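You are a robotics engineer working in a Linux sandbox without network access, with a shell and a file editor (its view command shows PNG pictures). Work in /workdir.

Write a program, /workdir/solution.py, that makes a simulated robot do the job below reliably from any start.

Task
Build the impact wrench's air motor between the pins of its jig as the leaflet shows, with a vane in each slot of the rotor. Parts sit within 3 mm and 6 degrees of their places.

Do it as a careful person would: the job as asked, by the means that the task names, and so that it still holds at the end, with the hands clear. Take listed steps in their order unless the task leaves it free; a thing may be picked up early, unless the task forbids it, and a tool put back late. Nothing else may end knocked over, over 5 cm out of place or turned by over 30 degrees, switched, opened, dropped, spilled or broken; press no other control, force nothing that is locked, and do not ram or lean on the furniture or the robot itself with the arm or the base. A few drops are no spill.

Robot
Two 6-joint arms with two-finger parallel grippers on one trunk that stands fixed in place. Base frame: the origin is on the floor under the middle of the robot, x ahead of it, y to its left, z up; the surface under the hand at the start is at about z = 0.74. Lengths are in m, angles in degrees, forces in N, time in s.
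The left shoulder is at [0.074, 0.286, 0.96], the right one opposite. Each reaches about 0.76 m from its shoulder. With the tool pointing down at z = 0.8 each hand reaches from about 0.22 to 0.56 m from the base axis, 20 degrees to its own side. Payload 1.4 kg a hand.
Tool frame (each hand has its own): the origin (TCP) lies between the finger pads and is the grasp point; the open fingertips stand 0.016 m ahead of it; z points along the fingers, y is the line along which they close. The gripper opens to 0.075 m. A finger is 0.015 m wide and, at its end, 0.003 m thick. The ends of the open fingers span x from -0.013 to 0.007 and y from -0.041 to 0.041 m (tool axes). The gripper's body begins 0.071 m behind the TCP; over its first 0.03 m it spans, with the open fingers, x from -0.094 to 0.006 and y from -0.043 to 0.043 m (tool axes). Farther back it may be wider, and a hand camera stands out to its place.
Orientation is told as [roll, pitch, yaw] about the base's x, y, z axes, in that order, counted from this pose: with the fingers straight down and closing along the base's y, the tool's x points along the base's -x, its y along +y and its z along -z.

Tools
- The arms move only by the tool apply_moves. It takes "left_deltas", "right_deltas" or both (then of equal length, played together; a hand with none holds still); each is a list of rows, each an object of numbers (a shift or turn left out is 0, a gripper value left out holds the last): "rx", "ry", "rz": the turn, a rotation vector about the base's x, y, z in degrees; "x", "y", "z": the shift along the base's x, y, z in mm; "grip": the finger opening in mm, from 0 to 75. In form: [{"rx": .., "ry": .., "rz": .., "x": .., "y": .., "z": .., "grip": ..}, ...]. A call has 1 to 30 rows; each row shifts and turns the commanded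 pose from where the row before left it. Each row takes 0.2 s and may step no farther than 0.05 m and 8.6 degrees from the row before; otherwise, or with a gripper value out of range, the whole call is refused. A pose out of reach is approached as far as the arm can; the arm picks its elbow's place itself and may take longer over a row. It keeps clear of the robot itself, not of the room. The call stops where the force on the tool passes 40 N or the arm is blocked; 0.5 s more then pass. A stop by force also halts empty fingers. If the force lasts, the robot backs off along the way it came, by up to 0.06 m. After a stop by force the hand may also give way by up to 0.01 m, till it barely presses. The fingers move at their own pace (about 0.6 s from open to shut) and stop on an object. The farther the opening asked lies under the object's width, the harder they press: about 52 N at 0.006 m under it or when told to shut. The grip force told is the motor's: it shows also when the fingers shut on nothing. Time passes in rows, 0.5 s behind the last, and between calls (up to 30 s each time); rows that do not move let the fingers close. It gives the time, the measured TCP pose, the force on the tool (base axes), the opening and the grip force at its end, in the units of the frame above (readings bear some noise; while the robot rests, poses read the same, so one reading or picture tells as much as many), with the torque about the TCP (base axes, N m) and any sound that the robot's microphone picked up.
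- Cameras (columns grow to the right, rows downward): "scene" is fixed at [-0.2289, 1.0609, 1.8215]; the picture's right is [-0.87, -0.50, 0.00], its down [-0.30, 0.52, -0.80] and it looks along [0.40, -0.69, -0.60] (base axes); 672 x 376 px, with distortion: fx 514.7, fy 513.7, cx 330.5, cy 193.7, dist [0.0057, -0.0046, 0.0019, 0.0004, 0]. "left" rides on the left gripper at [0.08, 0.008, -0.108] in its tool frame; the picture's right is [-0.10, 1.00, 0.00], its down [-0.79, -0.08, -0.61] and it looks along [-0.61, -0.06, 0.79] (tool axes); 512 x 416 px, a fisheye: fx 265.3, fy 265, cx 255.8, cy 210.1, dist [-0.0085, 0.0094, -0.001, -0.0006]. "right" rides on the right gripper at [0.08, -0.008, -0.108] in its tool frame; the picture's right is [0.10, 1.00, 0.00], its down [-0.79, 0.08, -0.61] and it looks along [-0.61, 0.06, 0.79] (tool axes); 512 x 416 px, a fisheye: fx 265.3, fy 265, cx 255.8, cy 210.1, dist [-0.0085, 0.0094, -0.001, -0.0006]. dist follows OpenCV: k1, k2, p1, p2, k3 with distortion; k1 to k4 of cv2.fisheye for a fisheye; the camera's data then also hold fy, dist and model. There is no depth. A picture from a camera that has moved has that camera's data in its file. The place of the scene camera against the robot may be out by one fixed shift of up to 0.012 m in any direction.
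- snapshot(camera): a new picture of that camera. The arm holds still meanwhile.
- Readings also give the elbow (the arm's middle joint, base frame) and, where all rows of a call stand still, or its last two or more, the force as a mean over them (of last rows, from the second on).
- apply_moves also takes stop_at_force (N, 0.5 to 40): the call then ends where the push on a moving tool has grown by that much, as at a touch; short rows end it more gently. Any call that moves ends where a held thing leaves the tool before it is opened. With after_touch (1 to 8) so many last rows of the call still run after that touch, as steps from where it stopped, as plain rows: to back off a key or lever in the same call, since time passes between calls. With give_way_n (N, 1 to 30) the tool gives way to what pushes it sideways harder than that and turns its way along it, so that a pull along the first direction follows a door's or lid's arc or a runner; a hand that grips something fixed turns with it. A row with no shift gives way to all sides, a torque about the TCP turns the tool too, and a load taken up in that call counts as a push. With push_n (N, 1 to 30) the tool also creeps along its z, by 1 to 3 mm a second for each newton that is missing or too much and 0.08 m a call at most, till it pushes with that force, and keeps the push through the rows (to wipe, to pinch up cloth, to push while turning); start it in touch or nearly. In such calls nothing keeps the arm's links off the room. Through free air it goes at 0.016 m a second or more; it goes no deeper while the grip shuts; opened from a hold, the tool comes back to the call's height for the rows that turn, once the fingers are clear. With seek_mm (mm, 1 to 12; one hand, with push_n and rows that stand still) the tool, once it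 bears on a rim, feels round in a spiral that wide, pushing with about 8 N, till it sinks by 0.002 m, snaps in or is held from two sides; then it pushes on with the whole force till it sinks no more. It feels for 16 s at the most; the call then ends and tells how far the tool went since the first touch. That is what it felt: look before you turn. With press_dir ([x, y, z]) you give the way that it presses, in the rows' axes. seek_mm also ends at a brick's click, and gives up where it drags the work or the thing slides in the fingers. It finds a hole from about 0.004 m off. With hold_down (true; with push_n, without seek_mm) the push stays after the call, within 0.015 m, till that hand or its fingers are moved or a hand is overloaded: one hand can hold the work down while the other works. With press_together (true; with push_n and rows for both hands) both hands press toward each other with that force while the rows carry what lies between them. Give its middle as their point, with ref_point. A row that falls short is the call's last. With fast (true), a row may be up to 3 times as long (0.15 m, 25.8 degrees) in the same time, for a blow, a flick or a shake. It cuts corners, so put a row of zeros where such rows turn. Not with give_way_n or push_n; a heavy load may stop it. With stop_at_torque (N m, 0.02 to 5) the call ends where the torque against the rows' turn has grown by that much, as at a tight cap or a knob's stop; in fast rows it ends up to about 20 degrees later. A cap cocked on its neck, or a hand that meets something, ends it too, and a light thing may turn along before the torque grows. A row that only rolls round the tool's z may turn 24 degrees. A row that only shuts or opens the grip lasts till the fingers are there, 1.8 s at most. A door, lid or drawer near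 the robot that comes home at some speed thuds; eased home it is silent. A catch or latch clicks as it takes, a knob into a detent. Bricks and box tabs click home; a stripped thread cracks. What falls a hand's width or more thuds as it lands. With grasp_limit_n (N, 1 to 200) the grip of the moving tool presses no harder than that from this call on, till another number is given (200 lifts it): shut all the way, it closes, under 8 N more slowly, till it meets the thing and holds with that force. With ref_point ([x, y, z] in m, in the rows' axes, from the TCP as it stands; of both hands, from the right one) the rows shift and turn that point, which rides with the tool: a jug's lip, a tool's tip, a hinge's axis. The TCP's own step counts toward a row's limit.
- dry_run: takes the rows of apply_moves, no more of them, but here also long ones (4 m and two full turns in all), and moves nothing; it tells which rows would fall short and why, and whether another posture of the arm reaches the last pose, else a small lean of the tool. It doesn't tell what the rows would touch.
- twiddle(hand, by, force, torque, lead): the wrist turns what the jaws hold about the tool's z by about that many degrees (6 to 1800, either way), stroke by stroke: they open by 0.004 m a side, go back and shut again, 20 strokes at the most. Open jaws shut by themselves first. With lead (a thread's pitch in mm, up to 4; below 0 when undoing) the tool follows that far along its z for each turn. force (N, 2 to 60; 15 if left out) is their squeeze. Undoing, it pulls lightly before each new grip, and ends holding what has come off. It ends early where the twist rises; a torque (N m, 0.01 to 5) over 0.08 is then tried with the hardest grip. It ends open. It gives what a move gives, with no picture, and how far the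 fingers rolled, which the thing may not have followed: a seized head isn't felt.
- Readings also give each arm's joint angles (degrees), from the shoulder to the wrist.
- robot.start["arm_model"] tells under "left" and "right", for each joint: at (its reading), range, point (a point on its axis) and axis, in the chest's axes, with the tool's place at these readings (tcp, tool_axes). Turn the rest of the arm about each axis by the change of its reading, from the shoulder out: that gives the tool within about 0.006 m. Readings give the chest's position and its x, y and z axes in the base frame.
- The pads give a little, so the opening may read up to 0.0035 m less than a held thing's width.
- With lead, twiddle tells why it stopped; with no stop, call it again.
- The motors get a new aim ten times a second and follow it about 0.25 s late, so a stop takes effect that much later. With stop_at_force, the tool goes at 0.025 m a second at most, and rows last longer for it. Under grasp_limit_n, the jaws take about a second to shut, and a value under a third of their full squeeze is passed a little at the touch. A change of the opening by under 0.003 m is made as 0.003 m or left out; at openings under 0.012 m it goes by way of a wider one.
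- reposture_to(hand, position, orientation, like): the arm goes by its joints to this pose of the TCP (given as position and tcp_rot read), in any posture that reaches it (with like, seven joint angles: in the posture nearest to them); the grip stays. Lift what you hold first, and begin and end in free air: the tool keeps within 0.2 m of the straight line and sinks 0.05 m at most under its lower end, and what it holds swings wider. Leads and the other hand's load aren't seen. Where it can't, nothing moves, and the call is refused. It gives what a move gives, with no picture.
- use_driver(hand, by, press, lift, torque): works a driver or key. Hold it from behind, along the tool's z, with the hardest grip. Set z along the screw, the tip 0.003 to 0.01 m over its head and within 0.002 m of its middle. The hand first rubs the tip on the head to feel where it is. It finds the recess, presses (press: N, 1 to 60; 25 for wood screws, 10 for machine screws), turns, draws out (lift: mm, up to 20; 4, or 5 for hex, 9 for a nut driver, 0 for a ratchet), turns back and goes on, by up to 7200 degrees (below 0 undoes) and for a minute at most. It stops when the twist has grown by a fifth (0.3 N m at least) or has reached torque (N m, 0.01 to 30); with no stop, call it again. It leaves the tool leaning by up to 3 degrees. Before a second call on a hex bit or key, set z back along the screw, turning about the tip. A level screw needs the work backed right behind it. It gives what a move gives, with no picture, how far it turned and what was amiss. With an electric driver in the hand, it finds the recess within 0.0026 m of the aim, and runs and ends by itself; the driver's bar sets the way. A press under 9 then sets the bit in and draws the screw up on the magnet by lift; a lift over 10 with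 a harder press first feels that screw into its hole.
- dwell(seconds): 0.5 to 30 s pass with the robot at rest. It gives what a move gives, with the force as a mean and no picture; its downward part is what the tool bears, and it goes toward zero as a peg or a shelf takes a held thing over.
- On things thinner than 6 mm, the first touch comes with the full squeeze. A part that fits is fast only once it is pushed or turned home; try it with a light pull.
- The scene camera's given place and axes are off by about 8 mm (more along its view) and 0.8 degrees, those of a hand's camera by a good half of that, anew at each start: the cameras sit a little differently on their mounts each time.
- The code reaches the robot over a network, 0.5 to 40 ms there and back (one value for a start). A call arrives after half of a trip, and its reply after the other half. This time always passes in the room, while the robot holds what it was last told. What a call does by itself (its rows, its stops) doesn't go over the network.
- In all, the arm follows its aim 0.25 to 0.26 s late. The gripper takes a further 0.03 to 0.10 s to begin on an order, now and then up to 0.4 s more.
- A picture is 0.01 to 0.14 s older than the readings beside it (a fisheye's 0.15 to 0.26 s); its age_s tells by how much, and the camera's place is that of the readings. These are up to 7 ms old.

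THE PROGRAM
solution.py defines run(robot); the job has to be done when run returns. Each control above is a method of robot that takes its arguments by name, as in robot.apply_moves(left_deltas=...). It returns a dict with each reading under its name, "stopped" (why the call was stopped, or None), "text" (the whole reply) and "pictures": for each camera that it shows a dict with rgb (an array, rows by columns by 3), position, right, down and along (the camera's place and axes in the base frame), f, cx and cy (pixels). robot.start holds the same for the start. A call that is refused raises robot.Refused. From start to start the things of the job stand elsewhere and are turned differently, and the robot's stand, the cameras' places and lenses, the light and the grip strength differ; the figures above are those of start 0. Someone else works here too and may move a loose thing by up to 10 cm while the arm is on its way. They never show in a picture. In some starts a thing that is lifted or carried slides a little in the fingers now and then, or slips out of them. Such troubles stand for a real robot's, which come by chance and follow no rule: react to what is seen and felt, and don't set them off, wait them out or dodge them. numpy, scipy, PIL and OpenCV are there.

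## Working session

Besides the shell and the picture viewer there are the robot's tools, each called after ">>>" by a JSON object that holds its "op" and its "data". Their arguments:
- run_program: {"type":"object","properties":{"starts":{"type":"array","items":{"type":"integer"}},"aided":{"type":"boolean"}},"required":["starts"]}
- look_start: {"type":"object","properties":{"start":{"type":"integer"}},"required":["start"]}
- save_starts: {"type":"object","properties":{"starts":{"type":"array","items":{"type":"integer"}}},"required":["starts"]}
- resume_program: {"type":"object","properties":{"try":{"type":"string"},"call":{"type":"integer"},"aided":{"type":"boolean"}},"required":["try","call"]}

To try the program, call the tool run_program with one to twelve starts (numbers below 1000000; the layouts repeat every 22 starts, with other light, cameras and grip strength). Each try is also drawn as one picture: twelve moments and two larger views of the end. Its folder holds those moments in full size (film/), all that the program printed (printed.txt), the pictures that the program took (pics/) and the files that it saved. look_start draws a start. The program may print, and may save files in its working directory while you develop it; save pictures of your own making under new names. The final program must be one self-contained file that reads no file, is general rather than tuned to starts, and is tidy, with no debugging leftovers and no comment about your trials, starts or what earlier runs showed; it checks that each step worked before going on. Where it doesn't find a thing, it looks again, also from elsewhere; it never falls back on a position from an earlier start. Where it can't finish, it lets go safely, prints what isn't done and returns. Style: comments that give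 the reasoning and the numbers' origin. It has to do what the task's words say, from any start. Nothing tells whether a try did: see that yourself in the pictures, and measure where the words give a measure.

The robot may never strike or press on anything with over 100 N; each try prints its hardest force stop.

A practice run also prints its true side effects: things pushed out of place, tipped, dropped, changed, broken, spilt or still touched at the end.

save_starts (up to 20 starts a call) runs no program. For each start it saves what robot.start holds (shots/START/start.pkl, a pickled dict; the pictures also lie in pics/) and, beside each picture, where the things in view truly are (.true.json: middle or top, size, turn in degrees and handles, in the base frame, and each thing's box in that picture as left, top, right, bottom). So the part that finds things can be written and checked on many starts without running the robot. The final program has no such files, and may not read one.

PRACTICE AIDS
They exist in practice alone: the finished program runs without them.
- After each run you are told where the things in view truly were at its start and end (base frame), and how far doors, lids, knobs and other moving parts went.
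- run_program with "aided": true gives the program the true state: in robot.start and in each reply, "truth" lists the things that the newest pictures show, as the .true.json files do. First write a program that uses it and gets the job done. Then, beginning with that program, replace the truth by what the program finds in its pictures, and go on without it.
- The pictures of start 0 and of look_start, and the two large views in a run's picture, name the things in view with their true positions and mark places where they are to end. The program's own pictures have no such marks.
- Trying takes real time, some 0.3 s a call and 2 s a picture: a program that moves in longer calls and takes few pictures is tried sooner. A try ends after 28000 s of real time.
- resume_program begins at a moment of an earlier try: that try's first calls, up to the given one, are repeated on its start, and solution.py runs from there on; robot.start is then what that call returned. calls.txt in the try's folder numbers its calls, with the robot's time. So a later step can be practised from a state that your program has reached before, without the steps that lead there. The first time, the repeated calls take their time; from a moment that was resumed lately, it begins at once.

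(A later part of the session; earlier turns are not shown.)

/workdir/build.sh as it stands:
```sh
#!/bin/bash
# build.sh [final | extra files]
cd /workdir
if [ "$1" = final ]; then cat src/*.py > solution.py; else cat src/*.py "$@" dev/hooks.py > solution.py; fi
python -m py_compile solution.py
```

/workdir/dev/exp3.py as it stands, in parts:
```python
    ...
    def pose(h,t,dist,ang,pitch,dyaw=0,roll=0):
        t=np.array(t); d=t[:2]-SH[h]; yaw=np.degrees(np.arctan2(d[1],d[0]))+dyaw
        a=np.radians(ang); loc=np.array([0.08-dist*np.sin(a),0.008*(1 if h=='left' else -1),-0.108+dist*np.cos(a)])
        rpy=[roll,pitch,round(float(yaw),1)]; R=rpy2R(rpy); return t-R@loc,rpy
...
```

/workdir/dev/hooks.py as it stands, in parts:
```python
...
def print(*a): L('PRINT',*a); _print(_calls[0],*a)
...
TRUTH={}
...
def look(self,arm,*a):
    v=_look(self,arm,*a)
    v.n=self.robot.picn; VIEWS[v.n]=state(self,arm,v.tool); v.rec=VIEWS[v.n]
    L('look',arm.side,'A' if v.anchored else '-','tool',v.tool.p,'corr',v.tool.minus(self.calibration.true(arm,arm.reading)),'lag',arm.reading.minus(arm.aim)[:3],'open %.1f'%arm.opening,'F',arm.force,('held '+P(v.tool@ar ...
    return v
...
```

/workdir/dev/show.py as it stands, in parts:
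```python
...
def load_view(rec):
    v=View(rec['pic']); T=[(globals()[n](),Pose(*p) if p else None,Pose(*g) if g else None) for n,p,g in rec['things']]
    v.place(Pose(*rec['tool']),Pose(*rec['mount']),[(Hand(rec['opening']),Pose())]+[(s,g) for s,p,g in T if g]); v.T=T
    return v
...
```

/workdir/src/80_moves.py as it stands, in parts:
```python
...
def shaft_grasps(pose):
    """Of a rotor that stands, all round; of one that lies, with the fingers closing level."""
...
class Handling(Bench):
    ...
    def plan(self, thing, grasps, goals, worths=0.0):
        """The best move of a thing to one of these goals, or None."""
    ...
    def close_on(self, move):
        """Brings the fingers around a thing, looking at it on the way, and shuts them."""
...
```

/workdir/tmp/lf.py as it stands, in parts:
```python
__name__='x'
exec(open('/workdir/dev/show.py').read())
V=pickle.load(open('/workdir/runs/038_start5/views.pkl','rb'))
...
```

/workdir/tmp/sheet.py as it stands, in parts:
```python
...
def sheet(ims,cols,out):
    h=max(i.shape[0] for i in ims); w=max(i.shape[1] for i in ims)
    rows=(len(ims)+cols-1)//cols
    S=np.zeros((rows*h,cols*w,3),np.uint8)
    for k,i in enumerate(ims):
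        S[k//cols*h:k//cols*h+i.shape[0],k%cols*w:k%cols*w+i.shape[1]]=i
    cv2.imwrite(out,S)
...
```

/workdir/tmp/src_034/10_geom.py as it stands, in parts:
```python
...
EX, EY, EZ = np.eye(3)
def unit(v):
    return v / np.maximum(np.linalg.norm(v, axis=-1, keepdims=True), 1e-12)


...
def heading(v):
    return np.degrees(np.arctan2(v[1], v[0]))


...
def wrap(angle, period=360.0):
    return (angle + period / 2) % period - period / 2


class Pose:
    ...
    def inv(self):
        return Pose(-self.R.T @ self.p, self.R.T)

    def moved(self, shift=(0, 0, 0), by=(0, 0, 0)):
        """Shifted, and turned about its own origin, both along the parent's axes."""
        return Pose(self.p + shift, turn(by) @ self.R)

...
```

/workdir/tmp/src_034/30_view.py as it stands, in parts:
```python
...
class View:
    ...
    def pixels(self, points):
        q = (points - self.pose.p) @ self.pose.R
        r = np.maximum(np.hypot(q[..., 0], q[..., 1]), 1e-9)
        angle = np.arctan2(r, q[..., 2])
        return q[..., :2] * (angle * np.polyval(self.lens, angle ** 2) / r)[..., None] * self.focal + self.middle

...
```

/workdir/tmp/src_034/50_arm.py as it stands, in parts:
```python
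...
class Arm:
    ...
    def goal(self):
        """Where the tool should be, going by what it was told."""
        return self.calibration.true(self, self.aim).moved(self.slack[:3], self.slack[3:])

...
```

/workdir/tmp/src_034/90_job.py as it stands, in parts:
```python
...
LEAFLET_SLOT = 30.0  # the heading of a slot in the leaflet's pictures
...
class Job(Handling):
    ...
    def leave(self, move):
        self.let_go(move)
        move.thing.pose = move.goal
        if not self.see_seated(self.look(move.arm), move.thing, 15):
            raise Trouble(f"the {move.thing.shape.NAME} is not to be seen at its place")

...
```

View /workdir/tmp/a.png

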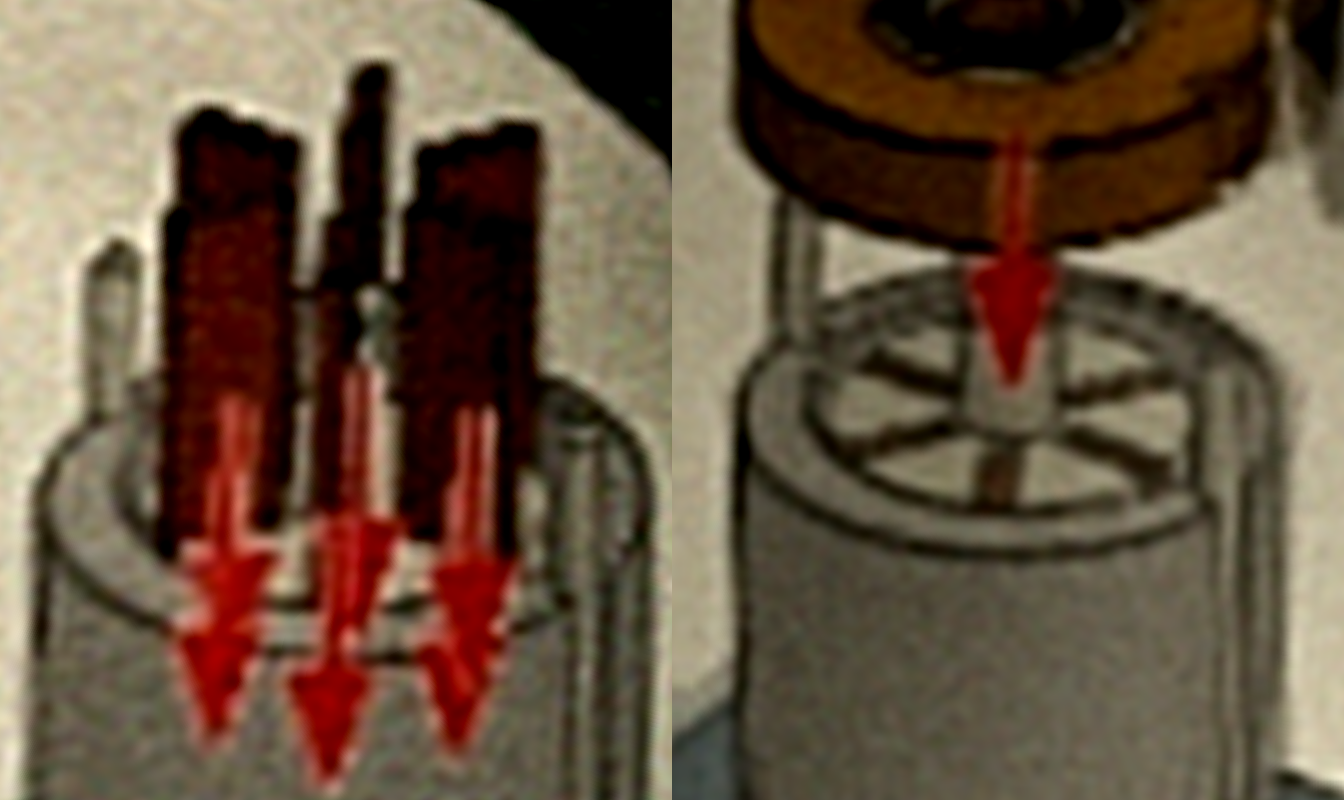

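```bash
cd /workdir; cat > tmp/v2.py <<'E'
import pickle,glob,sys,numpy as np
for f in sys.argv[1:]:
    T=pickle.load(open(f'runs/{f}/truth.pkl','rb')); prev=None; print(f)
    cs=[x[1:3] for n in T for x in T[n] if x[0] in('cyl','black') and x[3] in (788,762)]; c=np.median(cs,0)
    for n in sorted(T):
        t=T[n]
        v=[x for x in t if x[0]=='vane' and np.hypot(x[1]-c[0],x[2]-c[1])<22 and x[3]<792]
        s=' '.join('%4.0f:%.1f/%d'%z for z in sorted((np.degrees(np.arctan2(x[2]-c[1],x[1]-c[0])),np.hypot(x[1]-c[0],x[2]-c[1]),x[5]) for x in v))
        if v and s!=prev and len(v)>=(prev or '').count(':'): print('  ',n,s); prev=s
E
python tmp/v2.py 026_start202 026_start203 023_start150 026_start200
```

```text
026_start202
   193   32:13.0/0
   216   86:13.0/0
   251   24:12.1/0   86:13.0/0
   274   85:12.0/0  148:13.0/0
   312   24:12.1/0   85:12.0/0  148:13.0/0
   335 -148:13.0/0   90:12.0/0  151:12.5/0
   370 -148:13.0/0   29:12.5/0   90:12.0/0  151:12.5/0
   393 -148:13.0/0  -90:14.0/0   90:13.0/0  151:12.5/0
   473 -148:13.0/0  -90:14.0/0   27:13.4/0   90:13.0/0  151:12.5/0
   496 -148:13.0/0  -90:15.0/0  -32:15.3/0   90:13.0/0  151:12.5/0
   530 -148:13.0/0  -90:15.0/0  -32:15.3/0   86:13.0/0  151:12.5/0
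   533 -148:13.0/0  -90:15.0/0  -32:15.3/0   86:13.0/0  148:13.0/0
   537 -148:13.0/0  -90:15.0/0  -32:15.3/0   27:15.7/0   86:13.0/0  148:13.0/0
026_start203
   195   29:12.5/0
   230  -32:13.0/0
   255  -32:13.0/0   24:12.1/0
   278   27:13.4/0   90:12.0/0
   318  -32:13.0/0   27:13.4/0   90:12.0/0
   335 -148:13.0/0  -90:15.0/0  -30:13.9/0
   381 -148:13.0/0  -90:15.0/0  -30:13.9/0   30:16.1/0
   400 -148:13.0/0  -86:14.0/0  -31:17.5/0  148:13.0/0
   443 -148:13.0/0  -86:14.0/0  -31:17.5/0   29:12.5/0  148:13.0/0
   466 -148:13.0/0  -86:16.0/0  -27:13.4/0   90:14.0/0  148:13.0/0
   496 -148:13.0/0  -86:16.0/0  -27:13.4/0   29:12.5/0   90:14.0/0  148:13.0/0
023_start150
   411  -32:13.0/0
   446  -32:13.0/0   27:11.2/0
   467  -90:13.0/0  -32:13.0/0
   507  -90:13.0/0  -32:13.0/0   24:12.1/0
   535 -148:13.0/0  -90:13.0/0  151:12.5/0
   573 -148:13.0/0  -90:13.0/0  -29:12.5/0  151:12.5/0
   614 -148:13.0/0  -90:13.0/0  -29:12.5/0   30:16.1/0  151:12.5/0
   635 -148:13.0/0  -90:12.0/0  -28:17.0/0   90:14.0/0  151:12.5/0
   665 -148:13.0/0  -90:12.0/0  -28:17.0/0   90:14.0/0  148:13.0/0
   672 -148:13.0/0  -90:12.0/0  -28:17.0/0   32:13.0/0   90:14.0/0  148:13.0/0
026_start200
   250   32:13.0/0
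   269  -30:13.9/0
   306  -30:13.9/0   29:12.5/0
   328   28:14.8/0   90:13.0/0
   368  -31:11.7/0   28:14.8/0   90:13.0/0
   393   32:13.0/0   90:16.0/0  150:13.9/0
   433  -29:12.5/0   32:13.0/0   90:16.0/0  150:13.9/0
   458 -153:13.4/0   32:13.0/0   90:13.0/0  148:13.0/0
   495 -153:13.4/0  -27:11.2/0   32:13.0/0   90:13.0/0  148:13.0/0
   520 -153:13.4/0  -90:14.0/0   32:13.0/0   90:14.0/0  150:13.9/0
   557 -153:13.4/0  -90:14.0/0  -29:12.5/0   32:13.0/0   90:14.0/0  150:13.9/0
   581 -153:13.4/0  -90:14.0/0  -29:12.5/0   32:13.0/0   90:14.0/0  148:13.0/0
```

```bash
cd /workdir && grep STEP runs/037_start273/log.txt | tail -3; cat > dev/creep.py <<'E'
def radii(self,tag):
    self.look(self.move.arm); t=TRUTH[self.robot.picn]
    c=np.mean([x[1:3] for x in t if x[0] in('cyl','black')],0)
    v=[x for x in t if x[0]=='vane']
    s=' '.join('%4.0f:%.1f'%z for z in sorted((np.degrees(np.arctan2(x[2]-c[1],x[1]-c[0]))%360,np.hypot(x[1]-c[0],x[2]-c[1])) for x in v))
    print(tag,s)
def turn2(self,angle,step=4,lift=0,pace=10):
    rotor=self.rotor
    move=self.plan(rotor,shaft_grasps(rotor.pose),[rotor.pose.moved(by=EZ*angle)]); self.move=move
    self.close_on(move); start=move.arm.goal@rotor.grip
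    if lift: move.arm.move(move.arm.goal.moved(EZ*lift),pace=2)
    move.arm.move(*(start.moved(EZ*lift,by=EZ*s)@rotor.grip.inv() for s in np.linspace(0,angle,2+int(abs(angle)/step))),turning=8)
    if lift: move.arm.move(move.arm.goal.moved(-EZ*lift),pace=2)
    self.leave(move)
def step_creep(self):
    for tag,k in (('plain',{}),('slow',dict(step=1)),('fast',dict(step=7.5)),('lift',dict(lift=4))):
        for i in range(6):
            turn2(self,wrap(LEAFLET_SLOT-self.rotor.pose.yaw,60)+60,**k); radii(self,tag)
    self.bronze.holder=self.jig
Job.step=step_creep
E
./build.sh dev/creep.py
```

```text
[383] STEP ['vane'] 3 
[461] STEP ['vane'] 2 
[519] STEP ['bronze end plate'] 1 
```

```bash
cd /workdir && echo /workdir/runs/037_start273/ck519.pkl > tmp/resume.txt
```

```text
(no output)
```

>>> {"op": "resume_program", "data": {"try": "037_start273", "call": 519, "aided": true}}

```text
start 273: the program ran to its end; ended at 1389 s after 523 calls; force stops 0; side effects: none; picture: runs/039_start273/film.png
truly, at the start (base frame, m): black end plate middle [0.387, 0.239, 0.746], turned -80.0 degrees; motor cylinder middle [0.516, 0.159, 0.76], turned 85.0 degrees; slotted rotor middle [0.565, -0.124, 0.776], turned 24.0 degrees; bronze end plate middle [0.35, -0.019, 0.746], turned -115.0 degrees; fibre vane middle [0.363, -0.13, 0.764], turned -92.0 degrees; fibre vane middle [0.408, -0.131, 0.764], turned -92.0 degrees; fibre vane middle [0.362, -0.165, 0.764], turned -92.0 degrees; fibre vane middle [0.407, -0.166, 0.764], turned -92.0 degrees; fibre vane middle [0.361, -0.2, 0.764], turned -92.0 degrees; fibre vane middle [0.406, -0.201, 0.764], turned -92.0 degrees; vane rack middle [0.425, -0.167, 0.749], turned -92.0 degrees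; chisel grease pot middle [0.346, -0.337, 0.76], turned -90.0 degrees; spare motor brush middle [0.421, -0.377, 0.754], turned -90.0 degrees; red pot lid middle [0.348, -0.428, 0.745], turned 90.0 degrees; spare motor brush middle [0.421, -0.437, 0.754], turned -90.0 degrees; care kit tray middle [0.181, -0.432, 0.752], turned -90.0 degrees
truly, at the end (base frame, m): black end plate middle [0.501, 0.005, 0.762], turned -90.0 degrees; motor cylinder middle [0.501, 0.005, 0.788], turned -90.0 degrees; slotted rotor middle [0.5, 0.005, 0.793], turned 89.0 degrees; bronze end plate middle [0.35, -0.019, 0.746], turned -115.0 degrees; fibre vane middle [0.5, -0.009, 0.788], turned -94.0 degrees; fibre vane middle [0.489, -0.001, 0.788], turned 27.0 degrees; fibre vane middle [0.489, 0.012, 0.788], turned -33.0 degrees; fibre vane middle [0.501, 0.021, 0.788], turned -95.0 degrees; care kit tray middle [0.181, -0.432, 0.752], turned -90.0 degrees; chisel grease pot middle [0.346, -0.337, 0.76], turned -90.0 degrees; small oil bottle middle [0.346, -0.507, 0.783], turned -90.0 degrees; red pot lid middle [0.348, -0.428, 0.745], turned 90.0 degrees; steel planet gear middle [0.366, 0.406, 0.746], turned -90.0 degrees; steel planet gear middle [0.366, 0.458, 0.746], turned -90.0 degrees; steel planet gear middle [0.366, 0.354, 0.746], turned -90.0 degrees; spare motor brush middle [0.421, -0.377, 0.754], turned -90.0 degrees
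541 plain   29:12.5   90:15.0  153:13.4  210:13.9  266:14.0  325:15.8
562 plain   28:17.0   90:14.0  153:13.4  210:13.9  266:14.0  324:13.6
580 plain   30:13.9   90:15.0  153:13.4  210:13.9  266:14.0  326:14.4
601 plain   28:14.8   90:15.0  153:13.4  210:13.9  266:14.0  326:14.4
622 plain   28:14.8   90:15.0  153:13.4  210:13.9  266:14.0  324:13.6
643 plain   28:14.8   90:15.0  150:13.9  207:13.4  266:14.0  326:14.4
663 slow   31:17.5   90:15.0  148:13.0  209:12.5  270:14.0  328:15.3
683 slow   28:17.0   90:15.0  151:12.5  209:12.5  270:14.0  326:14.4
706 slow   27:15.7   90:15.0  151:12.5  209:12.5  270:14.0  330:13.9
729 slow   30:13.9   90:15.0  151:12.5  207:13.4  266:13.0  328:13.0
752 slow   27:13.4   90:15.0  148:13.0  207:13.4  270:13.0  328:13.0
775 slow   29:12.5   90:14.0  148:13.0  207:13.4  270:13.0  329:11.7
796 fast   29:12.5   90:12.0  148:13.0  210:13.9  270:14.0  328:13.0
817 fast   29:12.5   90:13.0  151:12.5  210:13.9  270:14.0  330:13.9
838 fast   30:13.9   90:14.0  148:13.0  210:13.9  270:14.0  330:13.9
859 fast   30:13.9   90:15.0  148:13.0  207:13.4  270:13.0  330:13.9
880 fast   30:13.9   90:14.0  148:13.0  210:13.9  270:14.0  330:13.9
901 fast   30:13.9   90:14.0  148:13.0  210:13.9  270:14.0  330:13.9
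924 lift   28:14.8   90:15.0  148:13.0  210:13.9  270:14.0  330:13.9
947 lift   28:14.8   90:15.0  150:13.9  210:13.9  266:14.0  330:13.9
970 lift   28:14.8   90:15.0  148:13.0  210:13.9  270:14.0  330:13.9
993 lift   28:14.8   90:15.0  153:13.4  210:13.9  266:14.0  330:13.9
1016 lift   28:14.8   90:15.0  150:13.9  207:13.4  266:14.0  326:14.4
1039 lift   32:15.3   90:16.0  150:13.9  207:13.4  266:14.0  330:13.9
1042 the air motor is built
```

```bash
cd /workdir && cat > tmp/v3.py <<'E'
__name__='x'
exec(open('/workdir/dev/show.py').read())
import sys
def top(v,pose,k=7):
    s=np.arange(-27*k,27*k)/k; P=pose.p+EZ*40+(-s[:,None,None]*EX-s[None,:,None]*EY); px=v.pixels(P).astype(np.float32)
    return cv2.remap(v.rgb,px,None,cv2.INTER_CUBIC).clip(0,255).astype(np.uint8)
ims=[]
for run,ns in (('039_start273',(541,562,663,775)),('037_start274',None),('037_start278',None),('036_start270',None),('034_start277',None)):
    V=pickle.load(open(f'/workdir/runs/{run}/views.pkl','rb'))
    if not ns:
        L=open(f'/workdir/runs/{run}/log.txt').read().split('\n'); n0=int([l for l in L if "STEP ['bronze" in l][0].split(']')[0][1:]); ns=[n for n in sorted(V) if n<=n0][-2:]
    for n in ns:
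        v=load_view(V[n]); pose=[p for s,p,g in v.T if isinstance(s,Rotor)][0]; im=top(v,pose).copy()
        e=v.pose.p-EZ*68; cv2.putText(im,'%s:%d az%.0f el%.0f d%.0f'%(run[-3:],n,heading(e),np.degrees(np.arcsin(unit(e)[2])),np.linalg.norm(e)),(3,14),0,0.5,(255,255,0)); ims.append(im)
sheet(ims,4,'/workdir/tmp/a.png')
E
python tmp/v3.py
```

```text
(no output)
```

View /workdir/tmp/a.png

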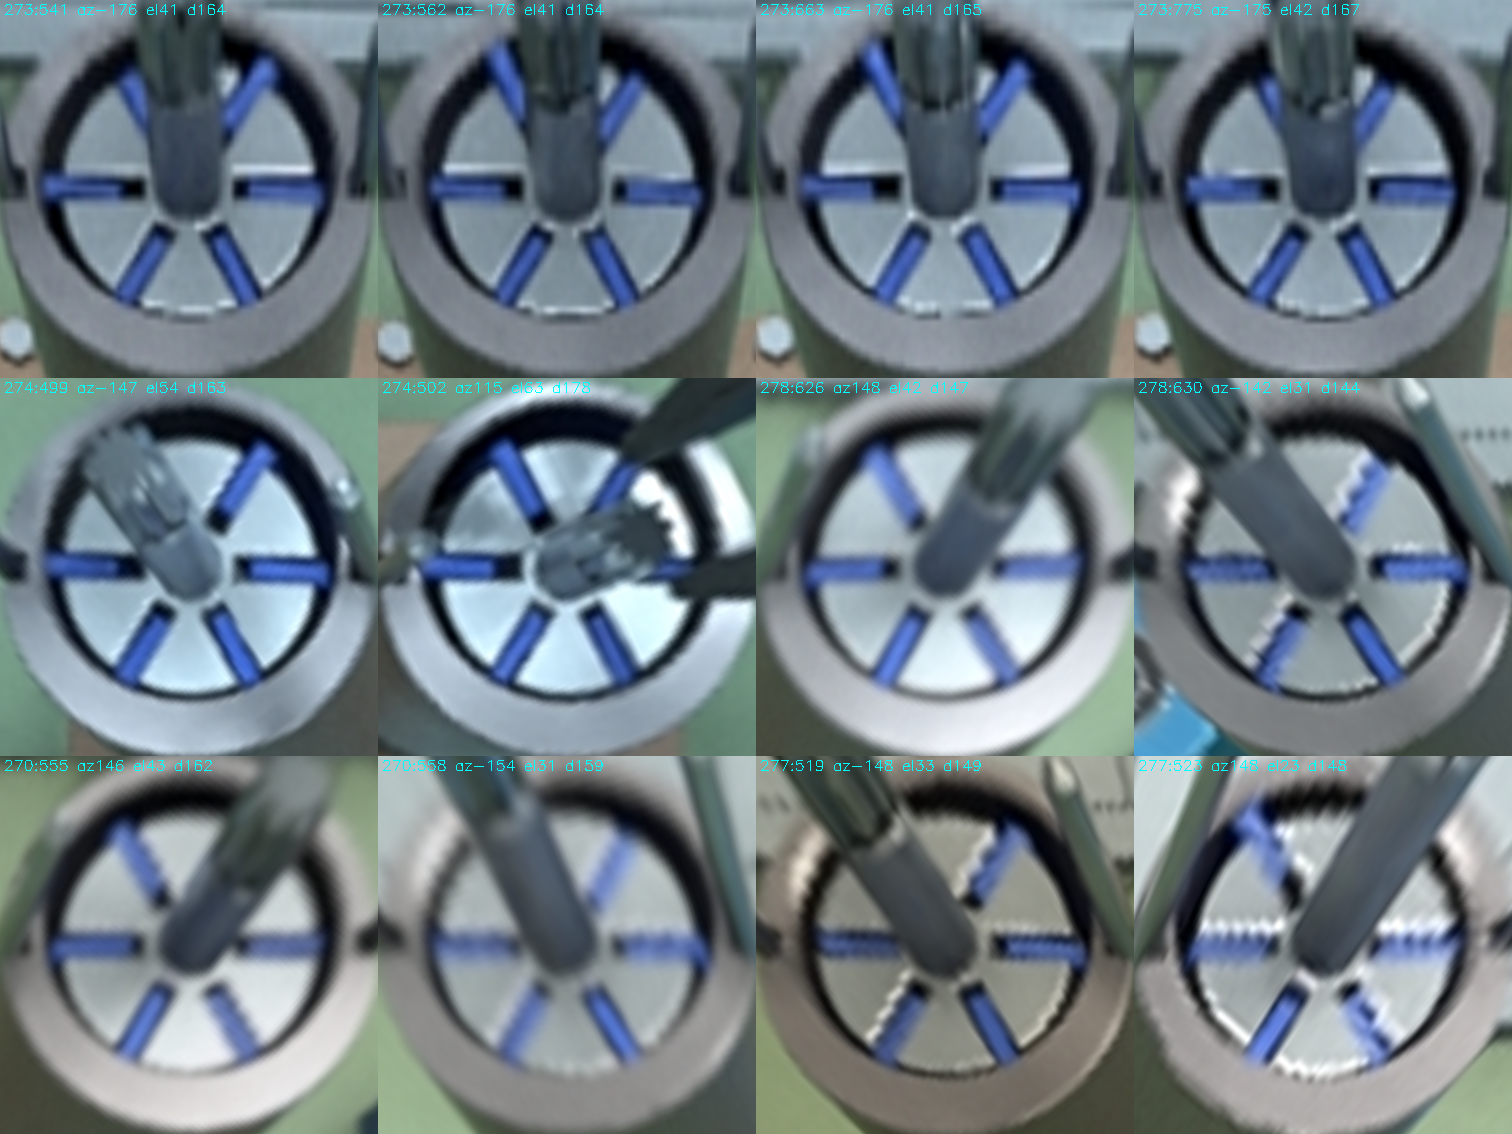

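```bash
cd /workdir && ls && cat build.sh && wc -l src/* && cat dev/creep.py && cat tmp/v3.py
```

```text
__pycache__
build.sh
dev
pics
runs
shots
solution.py
src
start0
tmp
#!/bin/bash
# build.sh [final | extra files]
cd /workdir
if [ "$1" = final ]; then cat src/*.py > solution.py; else cat src/*.py "$@" dev/hooks.py > solution.py; fi
python -m py_compile solution.py
    78 src/10_geom.py
   125 src/20_shapes.py
   251 src/25_parts.py
   314 src/30_view.py
    63 src/40_chain.py
   194 src/50_arm.py
   173 src/60_find.py
   291 src/70_bench.py
   244 src/80_moves.py
   233 src/90_job.py
  1966 total
def radii(self,tag):
    self.look(self.move.arm); t=TRUTH[self.robot.picn]
    c=np.mean([x[1:3] for x in t if x[0] in('cyl','black')],0)
    v=[x for x in t if x[0]=='vane']
    s=' '.join('%4.0f:%.1f'%z for z in sorted((np.degrees(np.arctan2(x[2]-c[1],x[1]-c[0]))%360,np.hypot(x[1]-c[0],x[2]-c[1])) for x in v))
    print(tag,s)
def turn2(self,angle,step=4,lift=0,pace=10):
    rotor=self.rotor
    move=self.plan(rotor,shaft_grasps(rotor.pose),[rotor.pose.moved(by=EZ*angle)]); self.move=move
    self.close_on(move); start=move.arm.goal@rotor.grip
    if lift: move.arm.move(move.arm.goal.moved(EZ*lift),pace=2)
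    move.arm.move(*(start.moved(EZ*lift,by=EZ*s)@rotor.grip.inv() for s in np.linspace(0,angle,2+int(abs(angle)/step))),turning=8)
    if lift: move.arm.move(move.arm.goal.moved(-EZ*lift),pace=2)
    self.leave(move)
def step_creep(self):
    for tag,k in (('plain',{}),('slow',dict(step=1)),('fast',dict(step=7.5)),('lift',dict(lift=4))):
        for i in range(6):
            turn2(self,wrap(LEAFLET_SLOT-self.rotor.pose.yaw,60)+60,**k); radii(self,tag)
    self.bronze.holder=self.jig
Job.step=step_creep
__name__='x'
exec(open('/workdir/dev/show.py').read())
import sys
def top(v,pose,k=7):
    s=np.arange(-27*k,27*k)/k; P=pose.p+EZ*40+(-s[:,None,None]*EX-s[None,:,None]*EY); px=v.pixels(P).astype(np.float32)
    return cv2.remap(v.rgb,px,None,cv2.INTER_CUBIC).clip(0,255).astype(np.uint8)
ims=[]
for run,ns in (('039_start273',(541,562,663,775)),('037_start274',None),('037_start278',None),('036_start270',None),('034_start277',None)):
    V=pickle.load(open(f'/workdir/runs/{run}/views.pkl','rb'))
    if not ns:
        L=open(f'/workdir/runs/{run}/log.txt').read().split('\n'); n0=int([l for l in L if "STEP ['bronze" in l][0].split(']')[0][1:]); ns=[n for n in sorted(V) if n<=n0][-2:]
    for n in ns:
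        v=load_view(V[n]); pose=[p for s,p,g in v.T if isinstance(s,Rotor)][0]; im=top(v,pose).copy()
        e=v.pose.p-EZ*68; cv2.putText(im,'%s:%d az%.0f el%.0f d%.0f'%(run[-3:],n,heading(e),np.degrees(np.arcsin(unit(e)[2])),np.linalg.norm(e)),(3,14),0,0.5,(255,255,0)); ims.append(im)
sheet(ims,4,'/workdir/tmp/a.png')
```

```bash
cd /workdir && cat src/90_job*
```

```text
# ---------------------------------------------------------------- the job

LEAFLET_SLOT = 30.0  # the heading of a slot in the leaflet's pictures
VANE_DEPTH = 15.0  # deeper, the fingers would meet the rotor's shaft; the vane slides the rest of the way
SLOTS = range(0, 360, 60)  # the slots' headings in the rotor's frame


def room_in_slot(way):
    """How much play a vane has between the hub and the cylinder's wall, in a slot with this heading."""
    return Cylinder.BORE + Cylinder.BORE_AT[1] * np.cos(np.radians(way)) - Rotor.SLOT_R - 2 * Vane.HALF_X


def in_slot(way, play, depth, flip=0):
    """A vane's pose in the rotor's frame, `play` mm off the hub."""
    return upright((Rotor.SLOT_R + Vane.HALF_X + play) * level(way) + EZ * (Rotor.HEIGHT - depth), way + flip)


class Job(Handling):
    def __init__(self, robot):
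        super().__init__(robot)
        self.stack = [self.black, self.cylinder, self.rotor, self.bronze]  # in the leaflet's order
        self.empty = list(SLOTS)
        self.move = None  # the latest one
        self.in_doubt = True

    def missing(self):
        """What is left to do, in order."""
        names = [part.shape.NAME for part in self.stack if part.holder is not self.jig]
        return names[:-1] + ["vane"] * len(self.empty) + names[-1:]

    def step(self):
        if self.in_doubt:
            self.take_stock()
            return
        part = next(part for part in self.stack if part.holder is not self.jig)
        if part is self.rotor:
            self.fit_rotor()
        elif part is not self.bronze:
            self.fit_ring(part)
        elif self.empty:
            self.fit_vane()
        else:
            self.bring_slot(SLOTS, LEAFLET_SLOT, 2.5)
            self.fit_ring(part)

    def take_stock(self):
        """Finds out afresh whether the part last handled is in the jig, and where the rest is."""
        if self.move:
            self.move.arm.failed_at.append(self.move.arm.goal)
        self.free_hands()
        if self.move and self.move.thing in self.stack:
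            part, views = self.move.thing, []
            part.holder = None
            while len(views) < 2 and not part.holder:
                views.append(self.inspect(np.zeros(3), views))
                self.see_seated(views[-1], part)
        if self.move and self.rotor.holder and self.move.thing is not self.bronze:
            self.check_slots(SLOTS, [])
        self.move = None
        self.survey()
        self.vanes = [vane for vane in self.vanes if vane.pose]
        self.in_doubt = False

    def free_hands(self):
        """A rotor that was being turned stays in the jig; anything else goes to a free place on the table."""
        move = self.move
        if move:
            self.picture(move.arm)
        if move and move.arm.held:
            if move.thing.holder:
                return self.let_go(move)
            spot = next(iter(self.free_spots(35, move.thing.pose.p, 1)), move.thing.pose.p)
            self.set_down(move, on_table(move.thing.shape, Pose(spot, move.thing.pose.R)))

    def take(self, move, name):
        if not move:
            raise Trouble(f"no hand can bring the {name} to its place")
        self.move = move
        self.pick(move)

    def fetch(self, part, grasps_at, goals):
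        """Takes up a part for one of these goals; where no single move will do, it is first set down anew."""
        for _ in range(3):
            move = self.plan(part, grasps_at(part.pose), goals)
            if move:
                break
            self.rearrange(part, grasps_at, goals)
        self.take(move, part.shape.NAME)
        return move

    def rearrange(self, part, grasps_at, goals):
        """Turns a part on the table, or moves it to a free place, to where a hand gets it better.
        A rotor that lies stays so, since it would hardly stand on its stub; a ring is stood up."""
        stays = part is self.rotor and part.pose.tilt > 20
        lies = stays or part.pose.tilt > 50
        flat = turn_onto(part.pose.R[:, 2], unit(part.pose.R[:, 2] * [1, 1, 0]) if stays else EZ) @ part.pose.R
        spots = self.free_spots(42, -EX * 130, 10 if stays else 4) if lies else [part.pose.p] + self.free_spots(42, part.pose.p, 2)
        stops = [on_table(part.shape, Pose(spot, turn(EZ * yaw) @ flat) @ Pose(-EZ * part.shape.HEIGHT / 2))
                 for spot in spots for yaw in range(0, 360, 15 if stays else 45)]
        move = None
        for grasps in lying_grasps(part.shape, part.pose) if lies else [grasps_at(part.pose)]:
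            move = move or stops and self.plan_stopover(part, grasps, stops, grasps_at(stops[0]), goals)
        self.take(move, part.shape.NAME)
        self.set_down(move, move.goal)
        if not self.see(self.look(move.arm), part, 8, 180):
            raise Trouble(f"the {part.shape.NAME} didn't stay where it was put")

    def put_in(self, move, base, above, stages):
        """Carries the held thing to a pose above its place, and takes it through the stages of going in."""
        for tries_left in (2, 1, 0):
            try:
                self.travel(move.arm, base.pose @ above @ move.thing.grip.inv())
                self.look(move.arm)
                for stage, *arguments in stages:
                    stage(move.arm, base, *arguments)
                return
            except Trouble:
                if not (tries_left and move.arm.held):
                    raise

    def leave(self, move):
        self.let_go(move)
        move.thing.pose = move.goal
        if not self.see_seated(self.look(move.arm), move.thing, 15):
            raise Trouble(f"the {move.thing.shape.NAME} is not to be seen at its place")

    def fit_ring(self, ring):
        # The leaflet has the cylinder's thick wall on the label's side.
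        goals = [upright(ring.seat, yaw) for yaw in range(-90, 270, ring.shape.SYMMETRY)]
        move = self.fetch(ring, lambda pose: ring_grasps(ring.shape), goals)
        rim = Pose(EZ * Jig.PIN_TOP, move.goal.R)
        self.put_in(move, self.jig, rim.moved(EZ * 12), [(self.enter, rim, (0.6, 0.6), twist, spiral), (self.seat, move.goal)])
        self.leave(move)

    def fit_rotor(self):
        """Its body goes into the middle of the bore, then its stub into the black plate."""
        move = self.fetch(self.rotor, shaft_grasps, [upright(self.rotor.seat, yaw) for yaw in range(0, 360, 10)])
        rim = move.goal.moved(EX * Cylinder.BORE_AT[1] + EZ * Cylinder.HEIGHT)
        self.put_in(move, self.jig, rim.moved(EZ * (Jig.PIN_TOP + 10 - ON_CYLINDER)),
                    [(self.enter, rim, (1, 1), spiral), (self.seat, rim.moved(-EZ * 20)),
                     (self.enter, move.goal.moved(EZ * Rotor.STUB), (0.5, 0.5), spiral), (self.seat, move.goal)])
        self.leave(move)

    def turn_rotor(self, angle):
        """By this angle or, where no hand can do that in one go, by a part of it."""
        rotor, shares = self.rotor, np.array([1, 0.5, 0.25])
        goals = [rotor.pose.moved(by=EZ * share * np.clip(angle, -70, 70)) for share in shares]
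        move = self.plan(rotor, shaft_grasps(rotor.pose), goals, 30 * shares)
        if not move:
            raise Trouble("no hand can turn the rotor")
        self.move, angle = move, wrap(move.goal.yaw - rotor.pose.yaw)
        self.close_on(move)
        start = move.arm.goal @ rotor.grip
        move.arm.move(*(start.moved(by=EZ * step) @ rotor.grip.inv() for step in np.linspace(0, angle, 2 + int(abs(angle) / 4))))
        self.leave(move)

    def bring_slot(self, slots, way, within):
        """Turns the rotor till one of these slots has this heading in the room; tells which one."""
        for attempt in range(12):
            slot = min(slots, key=lambda slot: abs(wrap(way - self.rotor.pose.yaw - slot)))
            angle = wrap(way - self.rotor.pose.yaw - slot)
            if abs(angle) < within + min(0.5 * attempt, 2):
                return slot
            self.turn_rotor(angle)
        raise Trouble("the rotor doesn't follow the hand")

    def plan_vane(self, vane, ways):
        """Into a slot with one of these headings in the room; the more play it has there, the better."""
        goals = [Pose(self.rotor.pose.p) @ in_slot(way, 0.5, VANE_DEPTH, flip) for way in ways for flip in (0, 180)]
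        worths = np.repeat([3 * min(room_in_slot(way), 5) - 0.05 * abs(wrap(way - LEAFLET_SLOT, 60)) for way in ways], 2)
        move = self.plan(vane, vane_grasps(), goals, worths)
        if not move:
            self.vanes.append(self.vanes.pop(0))
            raise Trouble("no hand can bring the vane to a slot")
        return move

    def fit_vane(self):
        """The bore leaves a vane room only away from the thick wall, so an empty slot is first turned there."""
        if not self.vanes:
            raise Trouble("a vane is not to be found")
        rotor, vane = self.rotor, self.vanes[0]
        slot = self.bring_slot(self.empty, heading(self.plan_vane(vane, range(-100, 101, 10)).goal.p - rotor.pose.p), 5.5)
        way = rotor.pose.yaw + slot
        move = self.plan_vane(vane, [way])
        self.take(move, "vane")
        flip = 180 * round(wrap(move.goal.yaw - way) / 180)
        rim = in_slot(slot, room_in_slot(way) / 2, 0, flip)
        self.put_in(move, rotor, rim.moved(EZ * 25), [(self.enter, rim, (1, 0.3), zigzag), (self.seat, in_slot(slot, 0.5, VANE_DEPTH, flip))])
        self.let_go(move)
        self.vanes.remove(vane)
        self.check_slots([slot], [self.look(move.arm)])
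        if slot in self.empty:
            raise Trouble("the vane is not to be seen in its slot")

    def check_slots(self, slots, views):
        """Notes which of these slots are empty. The shaft or a pin hides one of them from each side."""
        unseen, rotor = set(slots), self.rotor
        for k in range(7):
            if k in (3, 5):
                self.turn_rotor(25)
            if k == len(views):
                views.append(self.inspect(rotor.seat, views[-2:]))
            if not self.see(views[k], rotor):
                continue
            for slot in sorted(unseen):
                filled = shows_filled(views[k], rotor.pose @ upright((0, 0, 0), slot), self.known())
                if filled is not None:
                    unseen.remove(slot)
                    self.empty = [other for other in self.empty if other != slot] + [slot] * (not filled)
            if not unseen:
                return
        raise Trouble("the rotor's slots are not to be seen")


def run(robot):
    job, troubles = Job(robot), []
    while job.missing() and troubles.count(len(job.missing())) < 8:
        try:
            job.step()
        except (Trouble, robot.Refused) as trouble:
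            print(f"{trouble}; looking again")
            troubles.append(len(job.missing()))
            job.in_doubt = True
    for last_step in [job.free_hands] + [arm.park for arm in job.arms]:
        for _ in range(3):
            try:
                last_step()
                break
            except (Trouble, robot.Refused) as trouble:
                print(trouble)
    print("not done: " + ", ".join(job.missing()) if job.missing() else "the air motor is built")
```

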